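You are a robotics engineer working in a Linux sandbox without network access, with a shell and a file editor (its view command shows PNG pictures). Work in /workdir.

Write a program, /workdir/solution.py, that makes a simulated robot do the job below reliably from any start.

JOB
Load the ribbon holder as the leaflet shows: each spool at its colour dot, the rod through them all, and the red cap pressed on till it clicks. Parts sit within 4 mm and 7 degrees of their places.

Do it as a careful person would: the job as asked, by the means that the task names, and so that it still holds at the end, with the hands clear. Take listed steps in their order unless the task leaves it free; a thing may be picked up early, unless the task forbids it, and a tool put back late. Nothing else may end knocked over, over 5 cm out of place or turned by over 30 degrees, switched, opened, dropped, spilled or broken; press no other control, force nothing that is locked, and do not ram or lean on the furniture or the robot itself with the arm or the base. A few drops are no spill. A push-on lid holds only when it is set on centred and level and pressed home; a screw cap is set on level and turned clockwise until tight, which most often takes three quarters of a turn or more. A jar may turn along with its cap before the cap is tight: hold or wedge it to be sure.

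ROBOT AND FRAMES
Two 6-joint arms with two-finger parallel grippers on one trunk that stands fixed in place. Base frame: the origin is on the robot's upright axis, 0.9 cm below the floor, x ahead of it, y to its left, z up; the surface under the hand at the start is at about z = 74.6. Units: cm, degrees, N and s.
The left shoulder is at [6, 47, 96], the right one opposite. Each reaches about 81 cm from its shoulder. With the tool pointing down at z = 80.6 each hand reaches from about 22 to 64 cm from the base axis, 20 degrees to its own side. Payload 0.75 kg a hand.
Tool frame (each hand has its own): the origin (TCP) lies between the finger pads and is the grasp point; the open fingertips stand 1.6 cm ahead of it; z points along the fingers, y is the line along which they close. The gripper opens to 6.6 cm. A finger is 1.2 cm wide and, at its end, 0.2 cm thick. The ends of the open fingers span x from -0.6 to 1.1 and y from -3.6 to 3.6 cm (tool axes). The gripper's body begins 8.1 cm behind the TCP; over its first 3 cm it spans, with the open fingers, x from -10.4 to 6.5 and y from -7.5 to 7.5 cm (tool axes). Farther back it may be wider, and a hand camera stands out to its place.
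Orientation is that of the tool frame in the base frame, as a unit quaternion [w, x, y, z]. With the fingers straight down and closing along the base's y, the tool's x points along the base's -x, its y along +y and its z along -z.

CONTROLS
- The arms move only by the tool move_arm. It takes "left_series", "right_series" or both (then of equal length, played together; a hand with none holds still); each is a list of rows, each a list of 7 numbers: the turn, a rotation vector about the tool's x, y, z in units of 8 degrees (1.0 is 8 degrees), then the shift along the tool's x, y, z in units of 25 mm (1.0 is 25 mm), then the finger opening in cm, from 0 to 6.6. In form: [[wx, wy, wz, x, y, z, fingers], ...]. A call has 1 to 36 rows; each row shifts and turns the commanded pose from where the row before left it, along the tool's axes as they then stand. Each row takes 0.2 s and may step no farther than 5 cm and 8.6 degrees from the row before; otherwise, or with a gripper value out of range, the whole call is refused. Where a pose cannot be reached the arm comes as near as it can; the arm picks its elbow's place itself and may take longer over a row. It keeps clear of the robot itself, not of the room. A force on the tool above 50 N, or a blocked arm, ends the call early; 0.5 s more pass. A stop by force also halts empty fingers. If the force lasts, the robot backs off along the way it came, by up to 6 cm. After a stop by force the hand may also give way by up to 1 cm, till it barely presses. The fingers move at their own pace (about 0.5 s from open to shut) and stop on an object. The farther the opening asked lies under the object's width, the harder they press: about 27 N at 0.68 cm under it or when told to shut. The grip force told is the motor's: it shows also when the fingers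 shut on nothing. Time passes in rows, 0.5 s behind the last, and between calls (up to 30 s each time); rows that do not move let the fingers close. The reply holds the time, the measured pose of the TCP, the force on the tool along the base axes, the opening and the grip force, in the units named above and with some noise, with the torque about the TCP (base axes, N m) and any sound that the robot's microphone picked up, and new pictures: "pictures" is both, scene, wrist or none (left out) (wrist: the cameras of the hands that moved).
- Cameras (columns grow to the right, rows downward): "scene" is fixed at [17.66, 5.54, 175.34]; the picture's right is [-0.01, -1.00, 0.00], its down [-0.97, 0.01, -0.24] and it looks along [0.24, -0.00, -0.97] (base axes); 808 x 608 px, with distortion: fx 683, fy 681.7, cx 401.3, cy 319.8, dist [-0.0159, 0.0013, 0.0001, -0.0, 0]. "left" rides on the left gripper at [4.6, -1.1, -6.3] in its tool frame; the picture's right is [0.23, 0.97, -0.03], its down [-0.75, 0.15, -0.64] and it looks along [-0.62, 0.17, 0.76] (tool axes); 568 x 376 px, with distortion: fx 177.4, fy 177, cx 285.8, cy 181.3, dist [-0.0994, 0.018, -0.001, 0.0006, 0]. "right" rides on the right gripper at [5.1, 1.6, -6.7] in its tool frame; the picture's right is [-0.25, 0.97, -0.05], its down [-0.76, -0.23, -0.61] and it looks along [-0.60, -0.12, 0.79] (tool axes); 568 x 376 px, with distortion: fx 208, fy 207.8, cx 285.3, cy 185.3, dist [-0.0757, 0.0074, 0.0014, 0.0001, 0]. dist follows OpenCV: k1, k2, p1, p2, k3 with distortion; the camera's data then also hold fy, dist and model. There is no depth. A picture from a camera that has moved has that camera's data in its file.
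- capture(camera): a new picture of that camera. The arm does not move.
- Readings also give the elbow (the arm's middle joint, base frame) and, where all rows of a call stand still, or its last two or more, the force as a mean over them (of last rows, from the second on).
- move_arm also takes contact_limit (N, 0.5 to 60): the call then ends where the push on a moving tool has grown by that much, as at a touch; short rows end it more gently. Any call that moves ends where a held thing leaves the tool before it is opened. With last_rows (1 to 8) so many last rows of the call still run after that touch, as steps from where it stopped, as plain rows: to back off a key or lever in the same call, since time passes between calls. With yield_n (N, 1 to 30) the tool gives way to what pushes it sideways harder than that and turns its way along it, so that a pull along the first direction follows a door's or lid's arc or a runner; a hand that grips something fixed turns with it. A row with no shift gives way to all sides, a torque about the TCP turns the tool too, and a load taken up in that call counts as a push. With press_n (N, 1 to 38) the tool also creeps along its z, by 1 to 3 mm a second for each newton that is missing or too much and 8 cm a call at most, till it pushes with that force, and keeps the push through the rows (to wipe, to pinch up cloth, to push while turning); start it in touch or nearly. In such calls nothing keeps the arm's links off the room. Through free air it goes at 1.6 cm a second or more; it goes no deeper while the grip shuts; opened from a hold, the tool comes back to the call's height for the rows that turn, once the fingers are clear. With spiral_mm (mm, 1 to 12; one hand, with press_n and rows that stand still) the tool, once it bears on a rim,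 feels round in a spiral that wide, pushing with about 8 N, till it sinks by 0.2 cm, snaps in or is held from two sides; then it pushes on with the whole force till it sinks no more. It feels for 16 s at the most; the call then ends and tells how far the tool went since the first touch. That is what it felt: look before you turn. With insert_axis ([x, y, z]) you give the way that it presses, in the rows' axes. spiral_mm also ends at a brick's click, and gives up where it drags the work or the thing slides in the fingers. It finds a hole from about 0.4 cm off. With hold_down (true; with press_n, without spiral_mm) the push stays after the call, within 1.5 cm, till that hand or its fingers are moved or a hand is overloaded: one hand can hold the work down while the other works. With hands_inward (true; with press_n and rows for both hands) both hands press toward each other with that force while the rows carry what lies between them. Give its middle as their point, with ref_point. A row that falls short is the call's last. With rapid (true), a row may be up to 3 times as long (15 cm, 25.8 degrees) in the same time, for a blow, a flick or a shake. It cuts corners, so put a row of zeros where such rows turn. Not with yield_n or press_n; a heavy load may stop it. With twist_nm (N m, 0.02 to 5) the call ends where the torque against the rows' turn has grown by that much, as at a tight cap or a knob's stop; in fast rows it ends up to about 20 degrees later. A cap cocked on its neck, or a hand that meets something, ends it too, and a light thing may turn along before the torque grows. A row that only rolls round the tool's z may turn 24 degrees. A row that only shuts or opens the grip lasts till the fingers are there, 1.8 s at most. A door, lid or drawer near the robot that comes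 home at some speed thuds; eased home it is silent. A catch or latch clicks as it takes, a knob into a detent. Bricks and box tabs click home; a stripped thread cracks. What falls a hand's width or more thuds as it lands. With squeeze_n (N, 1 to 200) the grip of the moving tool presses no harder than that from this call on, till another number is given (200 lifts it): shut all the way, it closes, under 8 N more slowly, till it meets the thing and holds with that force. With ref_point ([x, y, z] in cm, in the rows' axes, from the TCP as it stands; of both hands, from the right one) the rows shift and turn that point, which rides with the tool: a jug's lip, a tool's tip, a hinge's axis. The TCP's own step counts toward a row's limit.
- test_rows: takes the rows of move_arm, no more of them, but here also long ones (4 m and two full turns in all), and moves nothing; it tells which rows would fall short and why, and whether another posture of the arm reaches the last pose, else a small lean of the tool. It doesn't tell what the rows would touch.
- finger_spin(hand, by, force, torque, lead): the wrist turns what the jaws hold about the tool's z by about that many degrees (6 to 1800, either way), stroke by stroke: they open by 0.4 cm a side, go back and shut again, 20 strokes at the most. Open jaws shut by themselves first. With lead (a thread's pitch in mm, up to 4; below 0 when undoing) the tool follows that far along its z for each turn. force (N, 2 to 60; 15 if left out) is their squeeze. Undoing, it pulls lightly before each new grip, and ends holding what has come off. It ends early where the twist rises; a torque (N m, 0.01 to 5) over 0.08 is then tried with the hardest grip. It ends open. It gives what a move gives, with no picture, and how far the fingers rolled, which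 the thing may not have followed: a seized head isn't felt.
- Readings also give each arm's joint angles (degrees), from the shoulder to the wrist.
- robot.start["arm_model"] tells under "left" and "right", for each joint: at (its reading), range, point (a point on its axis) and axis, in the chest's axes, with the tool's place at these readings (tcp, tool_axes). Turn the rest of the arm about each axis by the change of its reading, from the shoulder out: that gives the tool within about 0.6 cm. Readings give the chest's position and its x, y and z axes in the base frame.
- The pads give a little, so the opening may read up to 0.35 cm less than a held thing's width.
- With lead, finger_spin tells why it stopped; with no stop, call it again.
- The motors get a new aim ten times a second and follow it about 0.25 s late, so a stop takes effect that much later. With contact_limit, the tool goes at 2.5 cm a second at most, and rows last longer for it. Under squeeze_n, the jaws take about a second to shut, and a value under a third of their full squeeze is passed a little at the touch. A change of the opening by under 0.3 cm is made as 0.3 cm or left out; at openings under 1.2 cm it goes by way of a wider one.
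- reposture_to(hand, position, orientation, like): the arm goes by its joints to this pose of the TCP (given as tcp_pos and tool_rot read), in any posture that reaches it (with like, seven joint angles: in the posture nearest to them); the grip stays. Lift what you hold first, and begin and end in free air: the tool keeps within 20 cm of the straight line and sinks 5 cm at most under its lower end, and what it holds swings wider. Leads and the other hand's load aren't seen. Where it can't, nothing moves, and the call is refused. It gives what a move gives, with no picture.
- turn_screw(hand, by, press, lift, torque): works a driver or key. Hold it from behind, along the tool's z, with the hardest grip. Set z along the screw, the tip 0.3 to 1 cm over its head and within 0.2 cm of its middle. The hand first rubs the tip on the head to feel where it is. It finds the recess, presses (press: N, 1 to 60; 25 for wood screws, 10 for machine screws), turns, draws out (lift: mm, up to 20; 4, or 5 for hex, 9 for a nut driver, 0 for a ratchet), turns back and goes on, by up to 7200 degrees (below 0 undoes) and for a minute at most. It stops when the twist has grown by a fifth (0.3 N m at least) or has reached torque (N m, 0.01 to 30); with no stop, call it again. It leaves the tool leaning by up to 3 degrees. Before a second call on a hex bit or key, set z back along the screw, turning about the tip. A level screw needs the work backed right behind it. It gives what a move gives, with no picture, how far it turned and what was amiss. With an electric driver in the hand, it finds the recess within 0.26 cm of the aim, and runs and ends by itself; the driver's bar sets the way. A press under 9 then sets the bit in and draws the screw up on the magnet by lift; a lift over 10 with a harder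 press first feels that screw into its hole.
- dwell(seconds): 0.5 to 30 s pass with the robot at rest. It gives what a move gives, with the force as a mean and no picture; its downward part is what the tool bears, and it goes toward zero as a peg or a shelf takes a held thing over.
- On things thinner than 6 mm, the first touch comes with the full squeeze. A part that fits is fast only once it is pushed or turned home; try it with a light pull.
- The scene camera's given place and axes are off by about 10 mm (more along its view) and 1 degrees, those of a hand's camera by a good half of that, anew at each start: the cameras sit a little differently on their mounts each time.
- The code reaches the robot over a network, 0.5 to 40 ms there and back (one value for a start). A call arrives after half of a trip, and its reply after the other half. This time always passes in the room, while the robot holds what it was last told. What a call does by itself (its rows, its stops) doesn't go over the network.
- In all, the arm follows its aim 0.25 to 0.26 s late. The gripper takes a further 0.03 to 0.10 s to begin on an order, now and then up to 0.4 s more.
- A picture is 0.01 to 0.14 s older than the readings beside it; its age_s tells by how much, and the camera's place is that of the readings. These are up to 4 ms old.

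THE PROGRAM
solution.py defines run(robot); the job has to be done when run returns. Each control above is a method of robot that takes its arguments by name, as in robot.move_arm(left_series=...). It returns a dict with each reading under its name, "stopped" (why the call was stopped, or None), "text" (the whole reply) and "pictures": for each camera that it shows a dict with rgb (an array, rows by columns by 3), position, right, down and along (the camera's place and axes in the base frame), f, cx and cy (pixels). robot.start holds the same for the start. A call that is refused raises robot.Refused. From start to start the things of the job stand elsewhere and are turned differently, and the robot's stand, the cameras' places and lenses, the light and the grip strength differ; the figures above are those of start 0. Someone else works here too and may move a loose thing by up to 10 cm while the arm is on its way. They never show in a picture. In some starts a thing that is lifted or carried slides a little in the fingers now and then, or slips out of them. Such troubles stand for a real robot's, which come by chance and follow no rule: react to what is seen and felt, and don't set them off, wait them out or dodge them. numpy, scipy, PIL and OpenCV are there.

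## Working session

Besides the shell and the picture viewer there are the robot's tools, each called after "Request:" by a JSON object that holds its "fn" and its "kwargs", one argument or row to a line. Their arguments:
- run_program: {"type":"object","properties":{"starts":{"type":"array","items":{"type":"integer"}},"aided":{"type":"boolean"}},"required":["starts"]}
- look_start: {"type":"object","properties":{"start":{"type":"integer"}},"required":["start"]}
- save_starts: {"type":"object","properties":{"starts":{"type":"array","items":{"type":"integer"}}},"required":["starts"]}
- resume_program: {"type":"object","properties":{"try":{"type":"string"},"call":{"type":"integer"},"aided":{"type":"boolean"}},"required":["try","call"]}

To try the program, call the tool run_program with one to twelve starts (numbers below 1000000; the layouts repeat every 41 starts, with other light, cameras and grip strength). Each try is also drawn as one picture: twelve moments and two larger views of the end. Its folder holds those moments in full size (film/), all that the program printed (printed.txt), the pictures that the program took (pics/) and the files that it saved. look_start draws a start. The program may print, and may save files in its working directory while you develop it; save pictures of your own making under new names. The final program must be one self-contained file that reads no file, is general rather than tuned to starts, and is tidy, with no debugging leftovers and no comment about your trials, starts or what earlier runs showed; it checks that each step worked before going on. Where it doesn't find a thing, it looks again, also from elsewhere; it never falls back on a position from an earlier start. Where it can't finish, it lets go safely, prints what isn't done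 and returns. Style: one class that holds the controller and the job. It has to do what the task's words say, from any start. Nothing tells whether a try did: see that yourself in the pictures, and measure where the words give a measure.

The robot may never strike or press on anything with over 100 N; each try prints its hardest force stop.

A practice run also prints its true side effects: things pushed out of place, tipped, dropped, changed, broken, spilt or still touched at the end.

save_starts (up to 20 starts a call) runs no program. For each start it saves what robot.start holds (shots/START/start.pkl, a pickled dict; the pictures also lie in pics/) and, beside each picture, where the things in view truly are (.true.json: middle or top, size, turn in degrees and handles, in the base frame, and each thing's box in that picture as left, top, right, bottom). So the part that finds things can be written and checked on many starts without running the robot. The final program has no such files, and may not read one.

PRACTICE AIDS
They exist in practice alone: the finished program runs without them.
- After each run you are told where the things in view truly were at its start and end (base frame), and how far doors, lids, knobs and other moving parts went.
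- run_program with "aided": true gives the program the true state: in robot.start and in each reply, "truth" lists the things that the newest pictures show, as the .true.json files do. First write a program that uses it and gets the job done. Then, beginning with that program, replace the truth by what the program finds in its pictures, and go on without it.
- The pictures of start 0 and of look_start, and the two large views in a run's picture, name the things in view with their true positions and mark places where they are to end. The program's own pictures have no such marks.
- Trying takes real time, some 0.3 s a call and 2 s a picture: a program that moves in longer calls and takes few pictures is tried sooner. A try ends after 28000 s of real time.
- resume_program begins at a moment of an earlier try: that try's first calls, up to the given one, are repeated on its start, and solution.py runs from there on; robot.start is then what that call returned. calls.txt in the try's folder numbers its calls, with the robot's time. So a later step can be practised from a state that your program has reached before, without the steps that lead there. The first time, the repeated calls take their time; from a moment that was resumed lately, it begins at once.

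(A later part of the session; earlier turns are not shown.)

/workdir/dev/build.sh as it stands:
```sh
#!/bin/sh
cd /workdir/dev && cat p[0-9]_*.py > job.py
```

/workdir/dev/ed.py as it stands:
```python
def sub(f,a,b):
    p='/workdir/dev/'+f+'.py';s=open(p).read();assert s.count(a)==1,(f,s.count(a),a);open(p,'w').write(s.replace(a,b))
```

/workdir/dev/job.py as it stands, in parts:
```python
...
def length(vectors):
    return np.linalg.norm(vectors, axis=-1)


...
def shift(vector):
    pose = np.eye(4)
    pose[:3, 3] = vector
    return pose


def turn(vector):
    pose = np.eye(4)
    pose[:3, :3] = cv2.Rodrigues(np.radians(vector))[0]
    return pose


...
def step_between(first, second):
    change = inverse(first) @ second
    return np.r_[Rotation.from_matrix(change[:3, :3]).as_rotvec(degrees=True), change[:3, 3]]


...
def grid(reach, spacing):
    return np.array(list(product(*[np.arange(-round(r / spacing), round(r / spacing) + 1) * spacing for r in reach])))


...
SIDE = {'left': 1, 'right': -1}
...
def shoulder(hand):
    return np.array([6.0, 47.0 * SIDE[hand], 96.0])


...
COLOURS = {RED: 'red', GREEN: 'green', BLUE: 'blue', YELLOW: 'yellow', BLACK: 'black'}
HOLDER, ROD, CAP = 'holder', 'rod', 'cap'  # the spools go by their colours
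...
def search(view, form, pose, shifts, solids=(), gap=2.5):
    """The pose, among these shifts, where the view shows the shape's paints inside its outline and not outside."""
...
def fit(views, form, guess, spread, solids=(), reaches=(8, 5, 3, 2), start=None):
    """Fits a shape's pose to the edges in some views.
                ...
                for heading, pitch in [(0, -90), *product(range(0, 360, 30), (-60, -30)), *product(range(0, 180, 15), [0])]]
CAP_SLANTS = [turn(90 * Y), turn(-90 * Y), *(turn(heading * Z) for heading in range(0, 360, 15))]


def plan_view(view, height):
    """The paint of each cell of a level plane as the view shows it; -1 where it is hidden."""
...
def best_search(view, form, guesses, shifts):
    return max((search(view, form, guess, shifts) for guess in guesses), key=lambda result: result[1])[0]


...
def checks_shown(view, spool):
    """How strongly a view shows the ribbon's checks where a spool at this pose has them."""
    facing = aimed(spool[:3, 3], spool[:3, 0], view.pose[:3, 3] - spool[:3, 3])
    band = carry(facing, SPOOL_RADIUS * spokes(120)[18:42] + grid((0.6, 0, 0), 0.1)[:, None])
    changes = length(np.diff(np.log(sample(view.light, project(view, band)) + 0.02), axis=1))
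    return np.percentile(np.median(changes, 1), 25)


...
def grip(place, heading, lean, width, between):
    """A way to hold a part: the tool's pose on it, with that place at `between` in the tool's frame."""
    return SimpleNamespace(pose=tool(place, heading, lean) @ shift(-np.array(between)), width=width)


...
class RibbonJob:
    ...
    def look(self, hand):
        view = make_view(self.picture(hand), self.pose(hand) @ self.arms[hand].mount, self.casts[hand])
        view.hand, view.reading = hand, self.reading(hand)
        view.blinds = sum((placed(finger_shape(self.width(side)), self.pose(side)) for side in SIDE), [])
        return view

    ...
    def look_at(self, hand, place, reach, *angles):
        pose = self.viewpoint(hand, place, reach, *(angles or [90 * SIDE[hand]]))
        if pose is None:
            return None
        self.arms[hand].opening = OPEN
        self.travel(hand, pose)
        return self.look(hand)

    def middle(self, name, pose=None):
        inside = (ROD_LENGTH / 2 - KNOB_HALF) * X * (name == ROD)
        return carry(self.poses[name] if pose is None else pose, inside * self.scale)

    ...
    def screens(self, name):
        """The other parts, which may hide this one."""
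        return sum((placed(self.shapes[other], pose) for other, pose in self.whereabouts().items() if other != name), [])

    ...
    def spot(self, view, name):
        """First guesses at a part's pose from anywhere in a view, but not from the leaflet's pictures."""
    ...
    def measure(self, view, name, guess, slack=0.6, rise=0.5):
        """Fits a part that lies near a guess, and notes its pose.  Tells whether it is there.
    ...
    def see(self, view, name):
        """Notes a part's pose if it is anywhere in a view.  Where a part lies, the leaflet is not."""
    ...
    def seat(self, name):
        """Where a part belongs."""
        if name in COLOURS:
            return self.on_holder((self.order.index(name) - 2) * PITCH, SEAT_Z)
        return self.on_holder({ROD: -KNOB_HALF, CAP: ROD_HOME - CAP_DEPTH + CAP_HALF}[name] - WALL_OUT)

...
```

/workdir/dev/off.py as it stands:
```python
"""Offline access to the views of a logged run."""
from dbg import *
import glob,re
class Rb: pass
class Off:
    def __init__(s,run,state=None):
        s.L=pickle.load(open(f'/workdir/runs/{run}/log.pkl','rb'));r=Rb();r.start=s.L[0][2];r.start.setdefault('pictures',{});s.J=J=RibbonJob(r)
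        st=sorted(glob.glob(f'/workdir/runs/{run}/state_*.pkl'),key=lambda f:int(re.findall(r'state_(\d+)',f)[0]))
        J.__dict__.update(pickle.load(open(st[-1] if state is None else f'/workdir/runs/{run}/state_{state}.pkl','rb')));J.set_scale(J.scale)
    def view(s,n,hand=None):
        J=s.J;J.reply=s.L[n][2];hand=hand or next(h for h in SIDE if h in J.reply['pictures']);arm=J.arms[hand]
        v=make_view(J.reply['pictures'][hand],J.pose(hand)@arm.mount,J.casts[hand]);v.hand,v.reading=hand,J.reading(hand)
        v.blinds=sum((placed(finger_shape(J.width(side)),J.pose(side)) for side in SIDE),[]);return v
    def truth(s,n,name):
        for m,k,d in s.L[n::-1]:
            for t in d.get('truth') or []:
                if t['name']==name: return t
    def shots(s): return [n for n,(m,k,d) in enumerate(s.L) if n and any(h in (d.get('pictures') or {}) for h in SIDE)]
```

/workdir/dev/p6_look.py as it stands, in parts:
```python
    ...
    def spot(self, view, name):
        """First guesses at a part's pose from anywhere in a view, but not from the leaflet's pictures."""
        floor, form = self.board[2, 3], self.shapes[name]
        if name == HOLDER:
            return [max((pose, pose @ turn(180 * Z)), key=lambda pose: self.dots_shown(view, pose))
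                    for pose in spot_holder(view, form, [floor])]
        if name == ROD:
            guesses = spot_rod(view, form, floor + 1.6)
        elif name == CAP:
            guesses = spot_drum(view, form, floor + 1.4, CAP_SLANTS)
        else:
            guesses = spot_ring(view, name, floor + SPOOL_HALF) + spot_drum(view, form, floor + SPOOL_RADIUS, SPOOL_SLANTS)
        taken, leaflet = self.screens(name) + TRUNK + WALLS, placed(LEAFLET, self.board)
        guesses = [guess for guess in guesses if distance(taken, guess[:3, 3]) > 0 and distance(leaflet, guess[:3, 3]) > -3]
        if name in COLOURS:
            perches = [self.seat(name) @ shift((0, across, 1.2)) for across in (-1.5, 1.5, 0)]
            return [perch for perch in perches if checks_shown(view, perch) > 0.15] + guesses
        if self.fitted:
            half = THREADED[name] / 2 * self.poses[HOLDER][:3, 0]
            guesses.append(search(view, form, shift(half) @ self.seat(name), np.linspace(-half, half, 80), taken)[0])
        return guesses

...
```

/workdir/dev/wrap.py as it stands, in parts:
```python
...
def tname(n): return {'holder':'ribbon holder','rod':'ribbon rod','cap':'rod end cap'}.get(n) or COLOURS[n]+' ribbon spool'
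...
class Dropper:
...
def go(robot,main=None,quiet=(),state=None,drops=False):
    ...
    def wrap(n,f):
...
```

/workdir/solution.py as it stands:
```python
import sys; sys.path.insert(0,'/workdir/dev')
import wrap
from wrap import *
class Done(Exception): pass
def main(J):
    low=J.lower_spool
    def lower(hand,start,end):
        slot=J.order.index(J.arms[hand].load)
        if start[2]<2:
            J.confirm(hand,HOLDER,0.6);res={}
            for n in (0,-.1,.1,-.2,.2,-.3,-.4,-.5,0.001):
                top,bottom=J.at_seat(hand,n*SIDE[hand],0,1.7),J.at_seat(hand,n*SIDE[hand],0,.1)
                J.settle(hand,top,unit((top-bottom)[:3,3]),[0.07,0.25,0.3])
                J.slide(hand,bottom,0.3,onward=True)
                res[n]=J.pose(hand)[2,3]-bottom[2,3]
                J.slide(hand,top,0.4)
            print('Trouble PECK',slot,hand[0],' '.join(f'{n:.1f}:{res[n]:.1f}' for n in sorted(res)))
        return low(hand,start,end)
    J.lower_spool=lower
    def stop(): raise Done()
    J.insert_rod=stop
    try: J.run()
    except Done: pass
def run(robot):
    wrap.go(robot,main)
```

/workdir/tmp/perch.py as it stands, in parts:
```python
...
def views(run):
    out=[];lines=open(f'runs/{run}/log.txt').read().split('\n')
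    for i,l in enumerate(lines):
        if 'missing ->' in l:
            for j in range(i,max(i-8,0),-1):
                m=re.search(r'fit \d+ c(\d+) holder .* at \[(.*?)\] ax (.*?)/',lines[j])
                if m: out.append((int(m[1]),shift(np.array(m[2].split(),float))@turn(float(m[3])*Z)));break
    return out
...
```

```bash
cd /workdir && export OMP_NUM_THREADS=1 && python3 - <<'E'
import sys; sys.path.insert(0,'dev')
from ed import sub
sub('p6_look','''            perches = [self.seat(name) @ shift((0, across, 1.2)) for across in (-1.5, 1.5, 0)]
            return [perch for perch in perches if checks_shown(view, perch) > 0.15] + guesses
''','''            perches = [[self.seat(name) @ shift((tilt / 25, across, 1.2 - abs(tilt) / 40)) @ turn(tilt * Y) for tilt in (0, -20, 20)]
                       for across in (-1.5, 1.5, 0)]
            perches = [best_search(view, form, tilted, grid((0.4, 0.4, 0.4), 0.2), taken) for tilted in perches]
            return [perch for perch in perches if checks_shown(view, perch) > 0.15] + guesses
''')
sub('p4_spot','''def best_search(view, form, guesses, shifts):
    return max((search(view, form, guess, shifts) for guess in guesses), key=lambda result: result[1])[0]''','''def best_search(view, form, guesses, shifts, solids=()):
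    return max((search(view, form, guess, shifts, solids) for guess in guesses), key=lambda result: result[1])[0]''')
E
sh dev/build.sh; ls runs/020_start108/state*; cat > tmp/t1.py <<'E'
import sys;sys.path.insert(0,'dev')
from off import *
o=Off('020_start108',155);J=o.J
for n in (157,161,167,171,181,183,185):
    v=o.view(n);J.measure(v,HOLDER,J.poses[HOLDER])
    for g in J.spot(v,2):
        st,_=search(v,J.shapes[2],g,grid((.6,.6,.6),.1),J.screens(2))
        r=fit([v],J.shapes[2],g,np.array([.01,6,6,1,1,1]),J.screens(2),start=st)
        print(n,step_between(J.seat(2),g),'->',step_between(J.seat(2),r.pose),r.count,round(r.share,2))
E
python3 tmp/t1.py; grep -l "perch" tmp/*.py dev/*.py
```

```text
runs/020_start108/state_119.pkl
runs/020_start108/state_155.pkl
runs/020_start108/state_165.pkl
runs/020_start108/state_175.pkl
runs/020_start108/state_200.pkl
runs/020_start108/state_225.pkl
runs/020_start108/state_250.pkl
runs/020_start108/state_275.pkl
runs/020_start108/state_309.pkl
runs/020_start108/state_342.pkl
runs/020_start108/state_378.pkl
runs/020_start108/state_455.pkl
runs/020_start108/state_48.pkl
runs/020_start108/state_519.pkl
runs/020_start108/state_65.pkl
runs/020_start108/state_90.pkl
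157 [ 0.   20.   -0.    1.2  -1.29  0.89] -> [-0.16 12.83 -0.92  1.12  0.03  1.11] 33 0.46
157 [ 0.  20.  -0.   0.8  1.1  0.5] -> [-0.04 17.51 -0.2   0.89  0.59  0.54] 44 0.53
157 [ 0.   20.   -0.    0.79  0.4   0.3 ] -> [-0.04 17.59 -0.23  0.88  0.58  0.53] 44 0.53
161 [ 0.   20.   -0.    1.2  -1.09  0.89] -> [-0.27 12.69 -1.52  1.1   0.03  0.93] 37 0.5
161 [ 0.   20.   -0.    0.81  1.1   0.9 ] -> [-0.03 14.35 -0.14  0.96  0.5   0.24] 50 0.63
161 [ 0.   20.   -0.    0.79  0.4   0.3 ] -> [-0.05 14.55 -0.27  0.95  0.49  0.19] 53 0.66
167 [-0.   20.    0.    0.99 -1.3   0.49] -> [-0.08 16.1  -0.48  0.94  0.35  0.52] 42 0.57
167 [-0.   20.    0.    0.79  1.1   0.3 ] -> [ 0.07 16.6   0.42  0.88  0.55  0.32] 53 0.69
167 [-0.   20.    0.    0.78  0.4   0.3 ] -> [-0.02 20.51 -0.13  0.81  0.6   0.61] 68 0.83
171 [-0.   20.   -0.    1.19 -1.09  0.69] -> [-0.32 13.26 -1.79  1.08  0.02  0.88] 36 0.48
171 [-0.   20.   -0.    0.79  1.1   0.3 ] -> [ 0.05 15.86  0.28  0.91  0.57  0.17] 57 0.7
171 [-0.   20.   -0.    0.78  0.4   0.3 ] -> [ 0.04 15.19  0.21  0.92  0.55  0.11] 55 0.68
181 [ 0.   20.    0.    1.2  -1.1   0.68] -> [-0.22 14.05 -1.27  1.07  0.06  0.84] 38 0.51
181 [ 0.   20.    0.    1.02  1.1   1.09] -> [ 0.   15.68  0.02  0.91  0.54  0.1 ] 52 0.66
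181 [ 0.   20.    0.    0.79  0.4   0.5 ] -> [-0.04 21.9  -0.24  0.78  0.57  0.59] 66 0.76
183 [ 0.   20.   -0.    1.19 -1.1   0.68] -> [-0.07 15.18 -0.42  1.01  0.39  0.47] 44 0.56
183 [ 0.   20.   -0.    1.01  1.1   0.89] -> [ 0.04 16.15  0.2   0.92  0.55  0.11] 48 0.62
183 [ 0.   20.   -0.    1.01  0.4   1.09] -> [ 0.01 15.92  0.08  0.93  0.54  0.19] 50 0.63
185 [ 0.   20.   -0.    1.21 -1.5   1.09] -> [-0.23 14.19 -1.29  1.16 -0.35  1.28] 30 0.41
185 [ 0.   20.   -0.    1.01  1.1   0.89] -> [-0.12 15.75 -0.66  0.96  0.52  0.5 ] 47 0.6
185 [ 0.   20.   -0.    0.78  0.4   0.3 ] -> [-0.06 15.73 -0.33  0.93  0.5   0.32] 51 0.65
tmp/perch2.py
tmp/perch3.py
tmp/perch4.py
tmp/seated.py
tmp/solution_017.py
tmp/t.py
dev/job.py
dev/p6_look.py
```

```bash
cd /workdir && ls -lt tmp/perch*.py; cat tmp/perch4.py; echo ------; cat tmp/perch3.py
```

```text
-rw-r--r-- 1 agent agent 1258 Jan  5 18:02 tmp/perch4.py
-rw-r--r-- 1 agent agent 1290 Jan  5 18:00 tmp/perch3.py
-rw-r--r-- 1 agent agent 1438 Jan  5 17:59 tmp/perch2.py
-rw-r--r-- 1 agent agent 1470 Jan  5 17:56 tmp/perch.py
import sys; sys.path.insert(0,'dev'); sys.path.insert(0,'tmp')
from perch import *
mx=[];cnt=0
for run in sys.argv[1:]:
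    run=run.split('/')[1]
    try: o=Off(run)
    except Exception as e: continue
    J=o.J
    for n,H in views(run)[:9]:
        v=o.view(n);J.poses={HOLDER:H}
        for a in J.arms.values(): a.load=None
        th=o.truth(n,'ribbon holder');hc=np.array(th['centre'])-[0,0,2.983*J.scale[1]]
        tr={c:(np.array(o.truth(n,tname(c))['centre'])-hc+H[:3,3]-J.seat(c)[:3,3])@H[:3,:3] for c in COLOURS}
        for c in COLOURS:
            if length(tr[c])<.8: J.poses[c]=J.seat(c)
        for c in COLOURS:
            seat=J.seat(c);sol=J.screens(c)
            if length(tr[c])<.8: mx.append((search(v,J.shapes[c],seat,grid((0.2,.3,0),0.1),sol)[1],checks_shown(v,seat)))
            else:
                for a in (-1.5,1.5,0):
                    p=seat@shift((0,a,1.2));k=checks_shown(v,p)
                    if length(tr[c])<3: print(n,a,round(k,2),end='; ')
                    if k>.15:
                        cnt+=1
                        if J.measure(v,c,p): print(run,n,c,'FOUND',a,np.round(tr[c],1),np.round(step_between(seat,J.poses.pop(c))[1:],1))
print(len(mx),cnt,np.percentile(mx,[0,.3,1,10,50],axis=0).round(2).T)
------
import sys; sys.path.insert(0,'dev'); sys.path.insert(0,'tmp')
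from perch import *
mx=[]
for run in sys.argv[1:]:
    run=run.split('/')[1]
    try: o=Off(run)
    except Exception as e: continue
    J=o.J
    for n,H in views(run)[:9]:
        v=o.view(n);J.poses={HOLDER:H}
        for a in J.arms.values(): a.load=None
        th=o.truth(n,'ribbon holder');hc=np.array(th['centre'])-[0,0,2.983*J.scale[1]]
        tr={c:(np.array(o.truth(n,tname(c))['centre'])-hc+H[:3,3]-J.seat(c)[:3,3])@H[:3,:3] for c in COLOURS}
        for c in COLOURS:
            if length(tr[c])<.8: J.poses[c]=J.seat(c)
        for c in COLOURS:
            seat=J.seat(c);sol=J.screens(c)
            if length(tr[c])<3:
                sc=search(v,J.shapes[c],seat,(grid((0.8,1.8,0),0.1))@H[:3,:3].T,sol)[1];s0=search(v,J.shapes[c],seat,grid((0.2,.3,0),0.1),sol)[1]
                if length(tr[c])<.8: mx.append(s0/sc)
                if s0/sc<.9 or length(tr[c])>.8: print(run,n,c,'ratio',np.round(tr[c],1),f'{s0:.2f} {sc:.2f} {s0/sc:.2f}')
            if length(tr[c])>.8:
                for a in (-1.5,1.5):
                    if J.measure(v,c,seat@shift((0,a,1.2))): print(run,n,c,'FOUND',a,np.round(tr[c],1),np.round(step_between(seat,J.poses.pop(c))[1:],1))
print(len(mx),np.percentile(mx,[0,1,10]))
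```

```bash
cd /workdir && export OMP_NUM_THREADS=1 && python3 - <<'E'
import sys; sys.path.insert(0,'dev')
from ed import sub
s=open('dev/p6_look.py').read()
a=s.index("            perches = [[self");b=s.index("        if self.fitted:\n            half")
sub('p6_look',s[a:b],'''            perches = [search(view, form, self.seat(name) @ perch, grid((0.4, 0.2, 0.2), 0.2), taken) for perch in PERCHES]
            return [pose for pose, _ in sorted(perches, key=lambda perch: -perch[1]) if checks_shown(view, pose) > 0.15] + guesses
''')
sub('p4_spot','''def best_search(view, form, guesses, shifts, solids=()):
    return max((search(view, form, guess, shifts, solids) for guess in guesses), key=lambda result: result[1])[0]''','''def best_search(view, form, guesses, shifts):
    return max((search(view, form, guess, shifts) for guess in guesses), key=lambda result: result[1])[0]''')
sub('p4_spot','''range(0, 360, 15))]
''','''range(0, 360, 15))]
# How a spool that has missed its seat may lie from there: on the holder's rails, or leaning over a divider.
PERCHES = [shift((0, across, 1.2)) for across in (-1.5, 0, 1.5)] + [shift((0.8 * way, 0, 0.5)) @ turn(20 * way * Y) for way in (1, -1)]
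''')
E
sh dev/build.sh; cat tmp/perch.py; cat > tmp/perch5.py <<'E'
import sys; sys.path.insert(0,'dev'); sys.path.insert(0,'tmp')
from perch import *
cnt=0
for run in sys.argv[1:]:
    run=run.split('/')[1]
    try: o=Off(run)
    except Exception as e: continue
    J=o.J
    for n,H in views(run)[:9]:
        v=o.view(n);J.poses={HOLDER:H}
        for a in J.arms.values(): a.load=None
        th=o.truth(n,'ribbon holder')
        if not th: break
        hc=np.array(th['centre'])-[0,0,2.983*J.scale[1]]
        tr={c:(np.array(o.truth(n,tname(c))['centre'])-hc+H[:3,3]-J.seat(c)[:3,3])@H[:3,:3] for c in COLOURS}
        for c in COLOURS:
            if length(tr[c])<.8: J.poses[c]=J.seat(c)
        for c in COLOURS:
            if length(tr[c])<.8: continue
            cnt+=1;sol=J.screens(c)
            ps=[search(v,J.shapes[c],J.seat(c)@p,grid((.4,.2,.2),.2),sol) for p in PERCHES]
            f=any(J.measure(v,c,p) for p,_ in sorted(ps,key=lambda p:-p[1]) if checks_shown(v,p)>.15)
            if f: print(run,n,c,'FOUND',np.round(tr[c],1),np.round(step_between(J.seat(c),J.poses.pop(c))[1:],1))
            elif length(tr[c])<3: print(run,n,c,'MISSED',np.round(tr[c],1))
print(cnt)
E
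ls runs/*/log.pkl | wc -l; timeout 560 python3 tmp/perch5.py $(ls -d runs/01[4-8]* runs/02*)
```

```text
import sys; sys.path.insert(0,'dev')
from off import *
from wrap import tname
def views(run):
    out=[];lines=open(f'runs/{run}/log.txt').read().split('\n')
    for i,l in enumerate(lines):
        if 'missing ->' in l:
            for j in range(i,max(i-8,0),-1):
                m=re.search(r'fit \d+ c(\d+) holder .* at \[(.*?)\] ax (.*?)/',lines[j])
                if m: out.append((int(m[1]),shift(np.array(m[2].split(),float))@turn(float(m[3])*Z)));break
    return out
if __name__=='__main__':
  for run in sys.argv[1:]:
    run=run.replace('_','_start');o=Off(run);J=o.J
    for n,H in views(run)[:9]:
        v=o.view(n);J.poses={HOLDER:H}
        for a in J.arms.values(): a.load=None
        th=o.truth(n,'ribbon holder');hc=np.array(th['centre'])-[0,0,2.983*J.scale[1]]
        tr={c:(np.array(o.truth(n,tname(c))['centre'])-hc+H[:3,3]-J.seat(c)[:3,3])@H[:3,:3] for c in COLOURS}
        for c in COLOURS:
            if length(tr[c])<.8: J.poses[c]=J.seat(c)
        s=''
        for c in COLOURS:
            seat=J.seat(c);sol=J.screens(c)
            p,sc=search(v,J.shapes[c],seat,(grid((0.8,1.8,0),0.1))@H[:3,:3].T,sol)
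            f=fit([v],J.shapes[c],p,np.array([0.01,6,6,1,1,1]),sol)
            if length(tr[c])<3 or sc*checks_shown(v,p)>.02: print(run[-2:],n,c,'true',np.round(tr[c],1),'srch',np.round(step_between(seat,p)[3:5],1),f'{sc:.2f} {sc*checks_shown(v,p):.3f}','fit',f.count,f'{f.share:.2f}',np.round(step_between(seat,f.pose)[1:],1))
56
016_start54 92 2 FOUND [-0.1 -1.5  1.2] [ 9.7  0.5 -0.2 -1.5  1.4]
016_start54 103 2 MISSED [-0.1 -1.4  1.2]
016_start54 132 2 MISSED [-0.1 -1.4  1.2]
016_start54 150 2 MISSED [-0.1 -1.5  1.2]
016_start54 181 2 MISSED [-0.1 -1.5  1.2]
016_start54 213 2 MISSED [-0.1 -1.5  1.2]
016_start54 242 2 MISSED [-0.1 -1.5  1.2]
020_start108 155 2 FOUND [0.7 0.6 0.7] [17.9 -0.5  0.8  0.6  0.7]
020_start108 165 2 FOUND [0.7 0.6 0.7] [19.5 -0.2  0.7  0.6  0.7]
020_start108 175 2 FOUND [0.7 0.6 0.7] [20.2 -0.3  0.7  0.6  0.7]
020_start108 200 2 FOUND [0.7 0.6 0.7] [19.7 -0.3  0.7  0.6  0.7]
020_start108 225 2 FOUND [0.7 0.6 0.7] [20.1 -0.5  0.7  0.6  0.7]
1016
```

```bash
cd /workdir && export OMP_NUM_THREADS=1 && python3 tmp/perch4.py runs/016_start54; grep -n "black spool" runs/018_start55/log.txt | grep "fit" | sed 's/  */ /g' | cut -c1-190 | head -20; grep -m1 "^scale" runs/018_start55/log.txt
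```

```text
92 -1.5 0.35; 016_start54 92 2 FOUND -1.5 [-0.1 -1.5  1.2] [ 9.7  0.4 -0.2 -1.5  1.4]
92 1.5 0.16; 92 0 0.34; 103 -1.5 0.36; 103 1.5 0.2; 103 0 0.39; 132 -1.5 0.38; 132 1.5 0.21; 132 0 0.4; 150 -1.5 0.35; 150 1.5 0.21; 150 0 0.39; 181 -1.5 0.39; 181 1.5 0.23; 181 0 0.42; 213 -1.5 0.32; 213 1.5 0.21; 213 0 0.39; 242 -1.5 0.36; 242 1.5 0.21; 242 0 0.4; 16 32 [[0.37 0.37 0.37 0.37 0.46]
 [0.17 0.17 0.18 0.24 0.28]]
133: fit 48 c43 black spool 6 0.04 at [32.19 -7.66 78.82] ax -75.1/88.6 d [ 0. -0.36 1.35 0.23 -0.34 -0.06] err [-24.21 -28.96 0.32] true yaw 0.0 tilt 0
134: fit 49 c43 black spool 0 0.00 at [ 66.93 -39.5 80.12] ax -90.0/60.0 d [-0. -0. -0. 0. 0. -0.] err [ 10.53 -60.8 1.62] true yaw 0.0 tilt 0
135: fit 50 c43 black spool 20 0.65 at [20.2 -7.08 80.1 ] ax -179.9/56.4 d [-0. 3.59 0.04 -0.09 0.69 0.11] err [-36.2 -28.38 1.6 ] true yaw 0.0 tilt 0
353: fit 94 c152 black spool 18 0.11 at [20.97 -7.74 80.14] ax 178.4/57.3 d [-0. -0.87 -0.9 -0.39 0.66 0.66] err [-35.43 -29.04 1.64] true yaw 0.0 tilt 0
354: fit 95 c152 black spool 0 0.00 at [ 40.15 -38.02 80.12] ax -120.0/60.0 d [ 0. 0. 0. -0. 0. 0.] err [-16.25 -59.32 1.62] true yaw 0.0 tilt 0
357: fit 96 c156 black spool 35 0.59 at [19.91 -7.25 80.62] ax 179.3/49.3 d [-0. 7.15 -0.52 0.59 0.17 0.04] err [-36.49 -28.55 2.12] true yaw 0.0 tilt 0
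362: fit 97 c159 black spool 17 0.12 at [21.83 -8.18 80.96] ax 167.2/54.2 d [ 0. -5.55 -7.05 -1. 0.91 1.69] err [-34.57 -29.48 2.46] true yaw 0.0 tilt 0
377: fit 99 c164 black spool 23 0.14 at [20.85 -7.28 81.22] ax -172.6/45.1 d [ 0. 3.87 5.71 -0.16 0.03 1.1 ] err [-35.55 -28.58 2.72] true yaw 0.0 tilt 0
378: fit 100 c164 black spool 0 0.00 at [ 40.19 -38.65 80.12] ax -90.0/60.0 d [-0. -0. -0. -0. 0. 0.] err [-16.21 -59.95 1.62] true yaw 0.0 tilt 0
381: fit 101 c168 black spool 34 0.77 at [19.92 -7.27 80.61] ax 179.2/49.5 d [ 0. -0.2 -0.05 -0.01 0.02 0.01] err [-36.48 -28.57 2.11] true yaw 0.0 tilt 0
386: fit 102 c171 black spool 16 0.11 at [21.73 -8.28 80.79] ax 168.1/52.3 d [ 0. -3.35 -6.73 -1.05 0.98 1.5 ] err [-34.67 -29.58 2.29] true yaw 0.0 tilt 0
401: fit 104 c176 black spool 24 0.15 at [20.83 -7.23 80.87] ax -174.4/47.5 d [ 0. 1.79 4.3 -0.4 -0.05 0.86] err [-35.57 -28.53 2.37] true yaw 0.0 tilt 0
402: fit 105 c176 black spool 0 0.00 at [ 40.72 -38.81 80.12] ax -120.0/60.0 d [ 0. 0. 0. -0. 0. 0.] err [-15.68 -60.11 1.62] true yaw 0.0 tilt 0
405: fit 106 c180 black spool 0 0.00 at [19.92 -7.27 80.61] ax 179.2/49.5 d [0. 0. 0. 0. 0. 0.] err [-36.48 -28.57 2.11] true yaw 0.0 tilt 0
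406: fit 107 c180 black spool 160 1.00 at [56.23 21.78 78.63] ax 56.0/89.7 d [-0. -0.18 -0.27 0.04 -0.03 -0.02] err [-0.17 0.48 0.13] true yaw 0.0 tilt 0
411: fit 108 c182 black spool 143 1.00 at [55.99 21.82 78.24] ax -163.6/89.5 d [-0. 0.16 -0.74 -0.39 -0.22 0.12] err [-0.41 0.52 -0.26] true yaw 0.0 tilt 0
414: fit 109 c187 black spool 111 0.92 at [55.96 21.74 78.23] ax -151.2/89.6 d [ 0. 0.1 0.04 -0. -0.06 -0.07] err [-0.44 0.44 -0.27] true yaw 0.0 tilt 0
scale [1.0032, 1.0281, 1.0281] order ['red', 'black', 'blue', 'green', 'yellow'] board [49.76 -6.22 77.53] -88.53655242919922 (1.0066690066690065, 1.030115927419355, [49.8, -6.6, 78.2], -87.0, [76.9, 79.6])
```

```bash
cd /workdir && export OMP_NUM_THREADS=1 && python3 - <<'E'
import sys; sys.path.insert(0,'dev')
from ed import sub
sub('p6_look','''    def find(self, name):
''','''    def inspect(self, name, place, reach):
        """A close view that shows a part near a place, if there is one.  What shows far to the side gets a second look."""
        for _ in range(2):
            place = np.r_[place[:2], self.board[2, 3] + 2]
            views = (self.look_at(hand, place, reach) for hand in sorted(SIDE, key=lambda hand: length(place - shoulder(hand))))
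            view = next(filter(None, views), None)
            if not view or not self.see(view, name):
                break
            if length(self.middle(name) - place) < 10:
                return view
            place, reach = self.middle(name), 20
        return None

    def find(self, name):
''')
sub('p6_look','''            place[2] = self.board[2, 3] + 2
            views = (self.look_at(hand, place, reach) for hand in sorted(SIDE, key=lambda hand: length(place - shoulder(hand))))
            view = next(filter(None, views), None)
            if view and self.see(view, name):
                if name''','''            view = self.inspect(name, place, reach)
            if view:
                if name''')
E
sh dev/build.sh
cat dev/p7_calib.py; cat > tmp/stub_bias.py <<'E'
import sys; sys.path.insert(0,'/workdir/dev')
import wrap
from wrap import *
def main(J):
    gauge=J.gauge;rng=np.random.default_rng(int(os.getcwd().split('start')[-1]))
    def g(hand):
        gauge(hand);b=rng.choice([-.35,-.25,.2,.3]);print('Trouble BIAS',J.order.index(J.arms[hand].load),hand,b)
        J.arms[hand].grip=J.arms[hand].grip@shift(-b*SIDE[hand]*X)
    J.gauge=g
    J.run()
def run(robot):
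    wrap.go(robot,main)
E
cp tmp/stub_bias.py solution.py
```

```text
    # ------------------------------------------------------------ calibration

    def find_camera(self, hand):
        """Finds where a hand's camera sits from where it sees the fingertips, and a gaze between them and the picture's top."""
        arm, picture = self.arms[hand], self.picture(hand)
        view = make_view(picture, inverse(self.reading(hand)) @ camera_pose(picture), self.casts[hand])
        fingers = shape([finger_shape(self.width(hand)).edges])
        start, _ = search(view, fingers, np.eye(4), grid((1.9, 1.3, 1.9), 0.16))
        found = fit([view], fingers, np.eye(4), np.repeat([0.2, 1], 3), reaches=(5, 3, 2), start=start)
        if arm.mount is None or found.share > 0.85:
            arm.mount = view.pose = inverse(found.pose) @ view.pose
            rays = np.array([turn(pitch * Y)[:3, 2] for pitch in range(6, -60, -1)]) - 0.1 * arm.mount[1, 3] * Y
            arm.gaze = rays[in_sight(view, arm.mount[:3, 3] + 20 * rays[:30]).argmax() + 26]

    def rough_holder(self, view, guess):
        """Notes in a view where it shows the holder, whose size is not known yet.  Tells whether it does."""
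        start, _ = search(view, self.shapes[HOLDER], guess, grid((3, 3, 1.8), 0.3))
        found = fit([view], self.shapes[HOLDER], guess, np.array([3, 3, 5, 2, 2, 3, 0.04]), (), (12, 8, 8, 5, 5, 3, 2), start)
        view.stretch = length(found.pose[:3, 0])
        view.holder = found.pose @ np.diag([1 / view.stretch, 1, 1, 1])
        return found.share > 0.7 and found.count > 120

    def first_sight(self):
        """Finds the holder, and with it the table's height, from well above the table."""
        for (x, y), hand in product(((38, 24), (38, 12), (34, 34), (28, 20)), ('right', 'left')):
            self.travel(hand, tool((x, y * SIDE[hand], 101), 100 * SIDE[hand], -38))
            view = self.look(hand)
            if any(self.rough_holder(view, guess) for guess in spot_holder(view, self.shapes[HOLDER], np.arange(64, 87, 1.5))):
                self.poses[HOLDER] = shift(view.holder[:3, 3]) @ turn(bearing(view.holder[:3, 0]) * Z)
                return view
        raise RuntimeError('the holder is nowhere to be seen')

    def adjust(self, views):
        """Finds the joints' offsets, the holder's pose and its size that best explain these views of it.

        A view that disagrees with the others counts for little.  Gives the size, as a factor on the shape's.
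        """
        guess = self.poses[HOLDER]
        seen = [(view.hand, joints_of_pose(view.hand, view.reading), inverse(view.holder) @ view.pose) for view in views]

        def unpack(values):
            return dict(zip(SIDE, values[:12].reshape(2, 6))), stepped(guess, np.r_[0, 0, values[12:16]]), 1 + values[16] / 50

        def misses(values):
            offsets, holder, size = unpack(values)
            errors = []
            for hand, joints, camera in seen:
                camera = holder @ shift((size - 1) * camera[:3, 3]) @ camera
                error = step_between(camera, pose_of_joints(hand, joints + offsets[hand]) @ self.arms[hand].mount)
                error /= np.repeat([0.4, 0.15], 3)
                errors.append(error / (1 + (length(error) / 5) ** 2) ** 0.25)
            return np.concatenate([*errors, values[:12] / np.tile([1, 1, 1, 2, 2, 2], 2), values[12:16] / 10, values[16:] / 2])

        offsets, self.poses[HOLDER], size = unpack(least_squares(misses, np.zeros(17), ftol=1e-4, max_nfev=20).x)
        for hand, arm in self.arms.items():
            arm.aim = pose_of_joints(hand, joints_of_pose(hand, arm.aim) + offsets[hand] - arm.offset)
            arm.offset = offsets[hand]
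        for view in views:
            change = self.corrected(view.hand, view.reading) @ self.arms[view.hand].mount @ inverse(view.pose)
            view.pose, view.holder, view.blinds = change @ view.pose, change @ view.holder, placed(SimpleNamespace(solids=view.blinds), change)
        return size

    def set_board(self, pose):
        self.board, self.leaflet = pose, placed(LEAFLET, pose)

    def find_board(self, views):
        """The board's pose: x along it to the robot's right, y toward the leaflet."""
        holder = self.poses[HOLDER]
        plans = np.array([plan_view(view, holder[2, 3]) for view in views])
        blue = (plans == BOARD).sum(0) > 0.5 * (plans == WHITE).sum(0)
        patch = patches(cleaned(blue, 2, 1.5), plans[0])[0]
        self.set_board(shift(patch.place + holder[2, 3] * Z) @ turn((patch.heading % 180 - 180) * Z))

    def read_dots(self, views):
        """The dots' colours from the knob's end, and the half turn, if any, that puts them on the holder's -y."""
        spots = np.array([dot_place(slot) for slot in range(5)])[:, None] + grid((0.2, 0.2, 0), 0.2)
        choices = []
        for half_turn in (np.eye(4), turn(180 * Z)):
            votes = np.zeros((len(HUES), 5))
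            for view in views:
                points = carry(view.holder @ half_turn, spots * self.scale)
                seen = in_sight(view, points + 0.1 * Z, placed(self.shapes[HOLDER], view.holder))
                votes += [(likeness(view, paint, project(view, points)) * seen).sum(1) for paint in range(len(HUES))]
            votes = np.log(votes / votes.sum(0) + 1e-6)
            choices += [(votes[order, range(5)].sum(), order, half_turn) for order in permutations(COLOURS)]
        return max(choices, key=lambda choice: choice[0])[1:]

    def set_scale(self, scale):
        self.scale = scale
        forms = {HOLDER: holder_shape(self.order), ROD: ROD_SHAPE, CAP: CAP_SHAPE, **{c: spool_shape(c) for c in COLOURS}}
        self.shapes = {name: scaled(form, scale) for name, form in forms.items()}

    def circle_holder(self):
        """Views of the holder from many sides, by both hands, that agree on where it stands."""
        self.park(*SIDE)
        overview = self.overview()
        views = [self.first_sight()]
        self.find_board([overview, *views])
        stations = [(27, 90, -35, 0), (21, 130, -45, 0), (19, 90, -50, 0), (20, 80, -20, 12), (21, 30, -25, 0), (23, -20, 5, 0), (24, -60, 20, 0)]
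        for hand, (reach, heading, lean, roll) in [*product(('right', 'left'), stations), ('right', (22, 90, -35, 0))]:
            view = self.look_at(hand, self.middle(HOLDER) + 2 * Z, reach, heading * SIDE[hand], lean, roll * SIDE[hand])
            if view and self.rough_holder(view, self.poses[HOLDER]):
                views.append(view)
                self.adjust(views)
        places = np.array([view.holder[:2, 3] for view in views])
        agree = length(places - np.median(places, 0)) < 0.8
        views = list(compress(views, agree))
        if any(sum(view.hand == hand for view in views) < 5 for hand in SIDE) or views[-1].hand != 'right':
            raise RuntimeError('the views of the holder disagree')
        self.find_board([overview, *views])
        return views

    def find_parts(self, views):
        """Notes where the loose parts lie.  Those that lie on their rests tell the board's place better than its edges do."""
        for name in (ROD, CAP, *COLOURS):
            found = any(self.see(view, name) for view in views) or self.attempt(self.find, name)
            if found and name in RESTING:
                miss = (self.middle(name) - carry(self.board, RESTING[name] * self.scale)) * [1, 1, 0]
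                if length(miss) < 4.5:
                    self.set_board(shift(miss) @ self.board)

    def survey(self):
        """Calibrates both arms on the holder, reads its dots and finds the other parts."""
        for hand in SIDE:
            self.find_camera(hand)
        self.set_scale(np.ones(3))
        views = self.circle_holder()
        self.set_scale(np.array([np.median([view.stretch for view in views]), 1, 1]))
        self.order, half_turn = self.read_dots(views)
        self.set_scale(self.scale)
        self.poses[HOLDER] = self.poses[HOLDER] @ half_turn
        for view in views:
            view.holder = fit([view], self.shapes[HOLDER], view.holder @ half_turn, np.repeat([3, 2], 3), reaches=(3, 2)).pose
        self.set_scale(self.scale * self.adjust(views))
        self.find_parts(views[::-2])
```

Request:
{"fn": "run_program", "kwargs": {
  "starts": [55,104,5,12,19,33],
  "aided": true
}}

```text
start 55: the program ran to its end; ended at 880 s after 399 calls; force stops 0; side effects: none; picture: runs/022_start55/film.png
truly, at the start (base frame, cm): ribbon holder middle [48.9, -10.4, 80.5], turned -97.0 degrees; red ribbon spool middle [61.6, 11.6, 78.5], turned -2.0 degrees; black ribbon spool middle [56.4, 21.3, 78.5], turned 0.0 degrees; blue ribbon spool middle [59.8, -40.0, 78.5], turned -1.0 degrees; green ribbon spool middle [50.5, -28.8, 78.5], turned -90.0 degrees; yellow ribbon spool middle [62.9, -31.7, 78.5], turned 125.0 degrees; ribbon rod middle [38.4, 10.1, 79.6], turned -177.0 degrees; rod end cap middle [39.2, -15.5, 79.1], turned 3.0 degrees; blue project board middle [49.8, -6.6, 78.2], turned -87.0 degrees
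truly, at the end (base frame, cm): ribbon holder middle [46.4, -1.6, 80.5], turned -89.0 degrees; red ribbon spool middle [46.3, 3.4, 81.5], turned 1.0 degrees; black ribbon spool middle [46.3, 0.8, 81.5], turned 1.0 degrees; blue ribbon spool middle [46.4, -1.7, 81.5], turned 1.0 degrees; green ribbon spool middle [46.4, -4.2, 81.5], turned -179.0 degrees; yellow ribbon spool middle [46.5, -6.7, 81.5], turned 1.0 degrees; ribbon rod middle [46.4, -1.3, 81.5], turned 1.0 degrees; rod end cap middle [46.6, -9.8, 81.5], turned 1.0 degrees
Trouble BIAS 0 left 0.3
Trouble BIAS 4 right 0.3
Trouble: the blue spool is not where it was.
Trouble BIAS 2 right 0.2
Trouble BIAS 1 left 0.3
Trouble BIAS 3 right -0.35
The holder is loaded.
calls 399 real 948 cpu 46 sim 879.6

start 104: the program ran to its end; ended at 816 s after 372 calls; force stops 0; side effects: none; picture: runs/022_start104/film.png
truly, at the start (base frame, cm): ribbon holder middle [46.4, -6.0, 75.4], turned -87.0 degrees; red ribbon spool middle [40.8, -32.5, 73.4], turned -168.0 degrees; blue ribbon spool middle [51.6, 27.1, 73.4], turned 57.0 degrees; green ribbon spool middle [59.7, -24.8, 73.4], turned -58.0 degrees; black ribbon spool middle [35.8, -16.0, 73.4], turned -171.0 degrees; yellow ribbon spool middle [54.8, 12.9, 73.4], turned 137.0 degrees; ribbon rod middle [36.9, 16.8, 74.5], turned -1.0 degrees; rod end cap middle [36.0, -8.4, 74.0], turned -1.0 degrees; blue project board middle [47.0, -0.3, 73.1], turned -91.0 degrees
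truly, at the end (base frame, cm): ribbon holder middle [45.4, -0.7, 75.4], turned -91.0 degrees; red ribbon spool middle [45.5, 4.2, 76.4], turned 179.0 degrees; blue ribbon spool middle [45.4, 1.7, 76.4], turned 179.0 degrees; green ribbon spool middle [45.4, -0.7, 76.4], turned 179.0 degrees; ribbon rod middle [45.4, -0.5, 76.4], turned -1.0 degrees
Trouble BIAS 0 right 0.2
Trouble BIAS 4 left 0.3
Trouble BIAS 2 right -0.25
Trouble BIAS 1 left 0.2
Trouble BIAS 3 right -0.25
Trouble: the cap is not where it was.
The holder is loaded.
calls 372 real 856 cpu 38 sim 815.6

start 5: the program ran to its end; ended at 938 s after 444 calls; force stops 0; side effects: none; picture: runs/022_start5/film.png
truly, at the start (base frame, cm): ribbon holder middle [50.3, -13.3, 73.3], turned 161.0 degrees; red ribbon spool middle [56.5, 10.3, 71.5], turned -116.0 degrees; green ribbon spool middle [41.0, -43.2, 71.2], turned 157.0 degrees; yellow ribbon spool middle [51.1, -26.0, 71.5], turned -125.0 degrees; blue ribbon spool middle [56.7, 29.5, 71.2], turned 136.0 degrees; black ribbon spool middle [29.9, -32.5, 71.2], turned 64.0 degrees; ribbon rod middle [38.1, 9.8, 72.5], turned -1.0 degrees; rod end cap middle [37.5, -14.8, 72.0], turned 179.0 degrees; blue project board middle [47.7, -6.9, 71.2], turned -91.0 degrees
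truly, at the end (base frame, cm): ribbon holder middle [44.7, 0.4, 73.3], turned -90.0 degrees; red ribbon spool middle [44.8, 5.3, 74.3], turned 0.0 degrees; green ribbon spool middle [44.7, 2.9, 74.3], turned 180.0 degrees; yellow ribbon spool middle [44.7, 0.4, 74.3], turned 180.0 degrees; blue ribbon spool middle [44.7, -2.0, 74.2], turned 180.0 degrees; black ribbon spool middle [44.7, -4.4, 74.2], turned 180.0 degrees; ribbon rod middle [44.7, 0.8, 74.3], turned 0.0 degrees; rod end cap middle [44.7, -7.4, 74.3], turned 180.0 degrees
Trouble BIAS 0 left 0.2
Trouble BIAS 4 right 0.3
Trouble BIAS 2 right -0.35
Trouble BIAS 1 right 0.3
Trouble BIAS 3 left -0.25
Trouble: the rod does not go through the spools.
Trouble: the yellow spool is not where it was.
The holder is loaded.
calls 444 real 1011 cpu 42 sim 938.1

start 12: the program ran to its end; ended at 870 s after 401 calls; force stops 0; side effects: none; picture: runs/022_start12/film.png
truly, at the start (base frame, cm): ribbon holder middle [37.8, 9.6, 76.2], turned 93.0 degrees; red ribbon spool middle [49.1, -7.7, 74.2], turned -160.0 degrees; yellow ribbon spool middle [42.0, 22.8, 74.2], turned 97.0 degrees; blue ribbon spool middle [43.3, 41.1, 74.2], turned -46.0 degrees; green ribbon spool middle [42.8, -13.6, 74.2], turned 106.0 degrees; black ribbon spool middle [31.0, -13.4, 74.2], turned -4.0 degrees; ribbon rod middle [29.3, 22.9, 75.3], turned -176.0 degrees; rod end cap middle [30.7, -3.1, 74.8], turned 4.0 degrees; blue project board middle [40.8, 6.2, 73.9], turned -86.0 degrees; leaflet middle [66.6, 8.1, 85.8], turned -86.0 degrees
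truly, at the end (base frame, cm): ribbon holder middle [38.8, 6.3, 76.2], turned -93.0 degrees; red ribbon spool middle [39.1, 11.3, 77.1], turned -3.0 degrees; yellow ribbon spool middle [39.0, 8.9, 77.1], turned -3.0 degrees; blue ribbon spool middle [38.8, 6.3, 77.1], turned -3.0 degrees; green ribbon spool middle [38.7, 3.7, 77.1], turned -3.0 degrees; black ribbon spool middle [38.6, 1.2, 77.1], turned 177.0 degrees; ribbon rod middle [38.8, 6.7, 77.1], turned -3.0 degrees; rod end cap middle [38.4, -2.0, 77.1], turned 177.0 degrees
Trouble BIAS 0 right 0.2
Trouble BIAS 4 right -0.25
Trouble BIAS 2 left 0.3
Trouble BIAS 1 left 0.3
Trouble: the green spool is not where it was.
Trouble BIAS 3 right -0.35
The holder is loaded.
calls 401 real 982 cpu 39 sim 870.1

start 19: the program ran to its end; ended at 872 s after 404 calls; force stops 0; side effects: none; picture: runs/022_start19/film.png
truly, at the start (base frame, cm): ribbon holder middle [44.7, -15.4, 78.3], turned 64.0 degrees; red ribbon spool middle [57.6, 17.0, 76.5], turned 133.0 degrees; green ribbon spool middle [57.2, -4.3, 76.5], turned -90.0 degrees; yellow ribbon spool middle [50.3, -31.4, 76.5], turned 44.0 degrees; black ribbon spool middle [28.1, -28.9, 76.4], turned 178.0 degrees; blue ribbon spool middle [46.2, -38.4, 76.5], turned 25.0 degrees; ribbon rod middle [38.0, 6.2, 77.5], turned 174.0 degrees; rod end cap middle [35.1, -18.4, 77.0], turned 174.0 degrees; blue project board middle [46.0, -11.4, 76.2], turned -96.0 degrees; leaflet middle [73.8, -17.5, 88.2], turned -97.0 degrees
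truly, at the end (base frame, cm): ribbon holder middle [45.4, -3.4, 78.3], turned -90.0 degrees; red ribbon spool middle [45.4, 1.4, 79.3], turned 180.0 degrees; green ribbon spool middle [45.4, -1.1, 79.3], turned 180.0 degrees; yellow ribbon spool middle [45.4, -3.5, 79.3], turned 0.0 degrees; black ribbon spool middle [45.4, -5.9, 79.3], turned 0.0 degrees; blue ribbon spool middle [45.4, -8.3, 79.3], turned 180.0 degrees; ribbon rod middle [45.4, -3.1, 79.3], turned 0.0 degrees; rod end cap middle [45.4, -11.4, 79.3], turned 180.0 degrees; blue project board middle [46.0, -11.4, 76.2], turned -96.0 degrees
Trouble BIAS 0 left 0.2
Trouble BIAS 4 right -0.25
Trouble BIAS 2 right -0.25
Trouble BIAS 1 right 0.3
Trouble BIAS 3 right -0.25
The holder is loaded.
calls 404 real 945 cpu 42 sim 872.3

start 33: the program ran to its end; ended at 834 s after 387 calls; force stops 0; side effects: none; picture: runs/022_start33/film.png
truly, at the start (base frame, cm): ribbon holder middle [37.6, -10.3, 73.4], turned -89.0 degrees; red ribbon spool middle [36.3, -33.1, 71.4], turned 168.0 degrees; green ribbon spool middle [41.3, -23.7, 71.4], turned -128.0 degrees; blue ribbon spool middle [47.6, 29.2, 71.4], turned 104.0 degrees; yellow ribbon spool middle [57.3, 20.6, 71.2], turned -47.0 degrees; black ribbon spool middle [27.6, -27.2, 71.4], turned 133.0 degrees; ribbon rod middle [28.0, 10.3, 72.5], turned -1.0 degrees; rod end cap middle [26.9, -15.4, 72.0], turned -1.0 degrees; blue project board middle [38.0, -7.3, 71.1], turned -91.0 degrees; leaflet middle [68.9, -8.0, 83.0], turned -82.0 degrees
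truly, at the end (base frame, cm): ribbon holder middle [36.7, -4.6, 73.4], turned -91.0 degrees; red ribbon spool middle [36.7, 0.4, 74.4], turned 179.0 degrees; green ribbon spool middle [36.7, -2.0, 74.4], turned -1.0 degrees; blue ribbon spool middle [36.7, -4.5, 74.4], turned 179.0 degrees; yellow ribbon spool middle [36.6, -7.1, 74.4], turned 179.0 degrees; black ribbon spool middle [36.6, -9.6, 74.4], turned 179.0 degrees; ribbon rod middle [36.7, -4.3, 74.4], turned -1.0 degrees; rod end cap middle [36.6, -12.9, 74.4], turned 179.0 degrees
Trouble BIAS 0 right 0.3
Trouble BIAS 4 right -0.25
Trouble BIAS 2 left -0.25
Trouble BIAS 1 right 0.2
Trouble BIAS 3 left 0.3
The holder is loaded.
calls 387 real 923 cpu 41 sim 834.0
```

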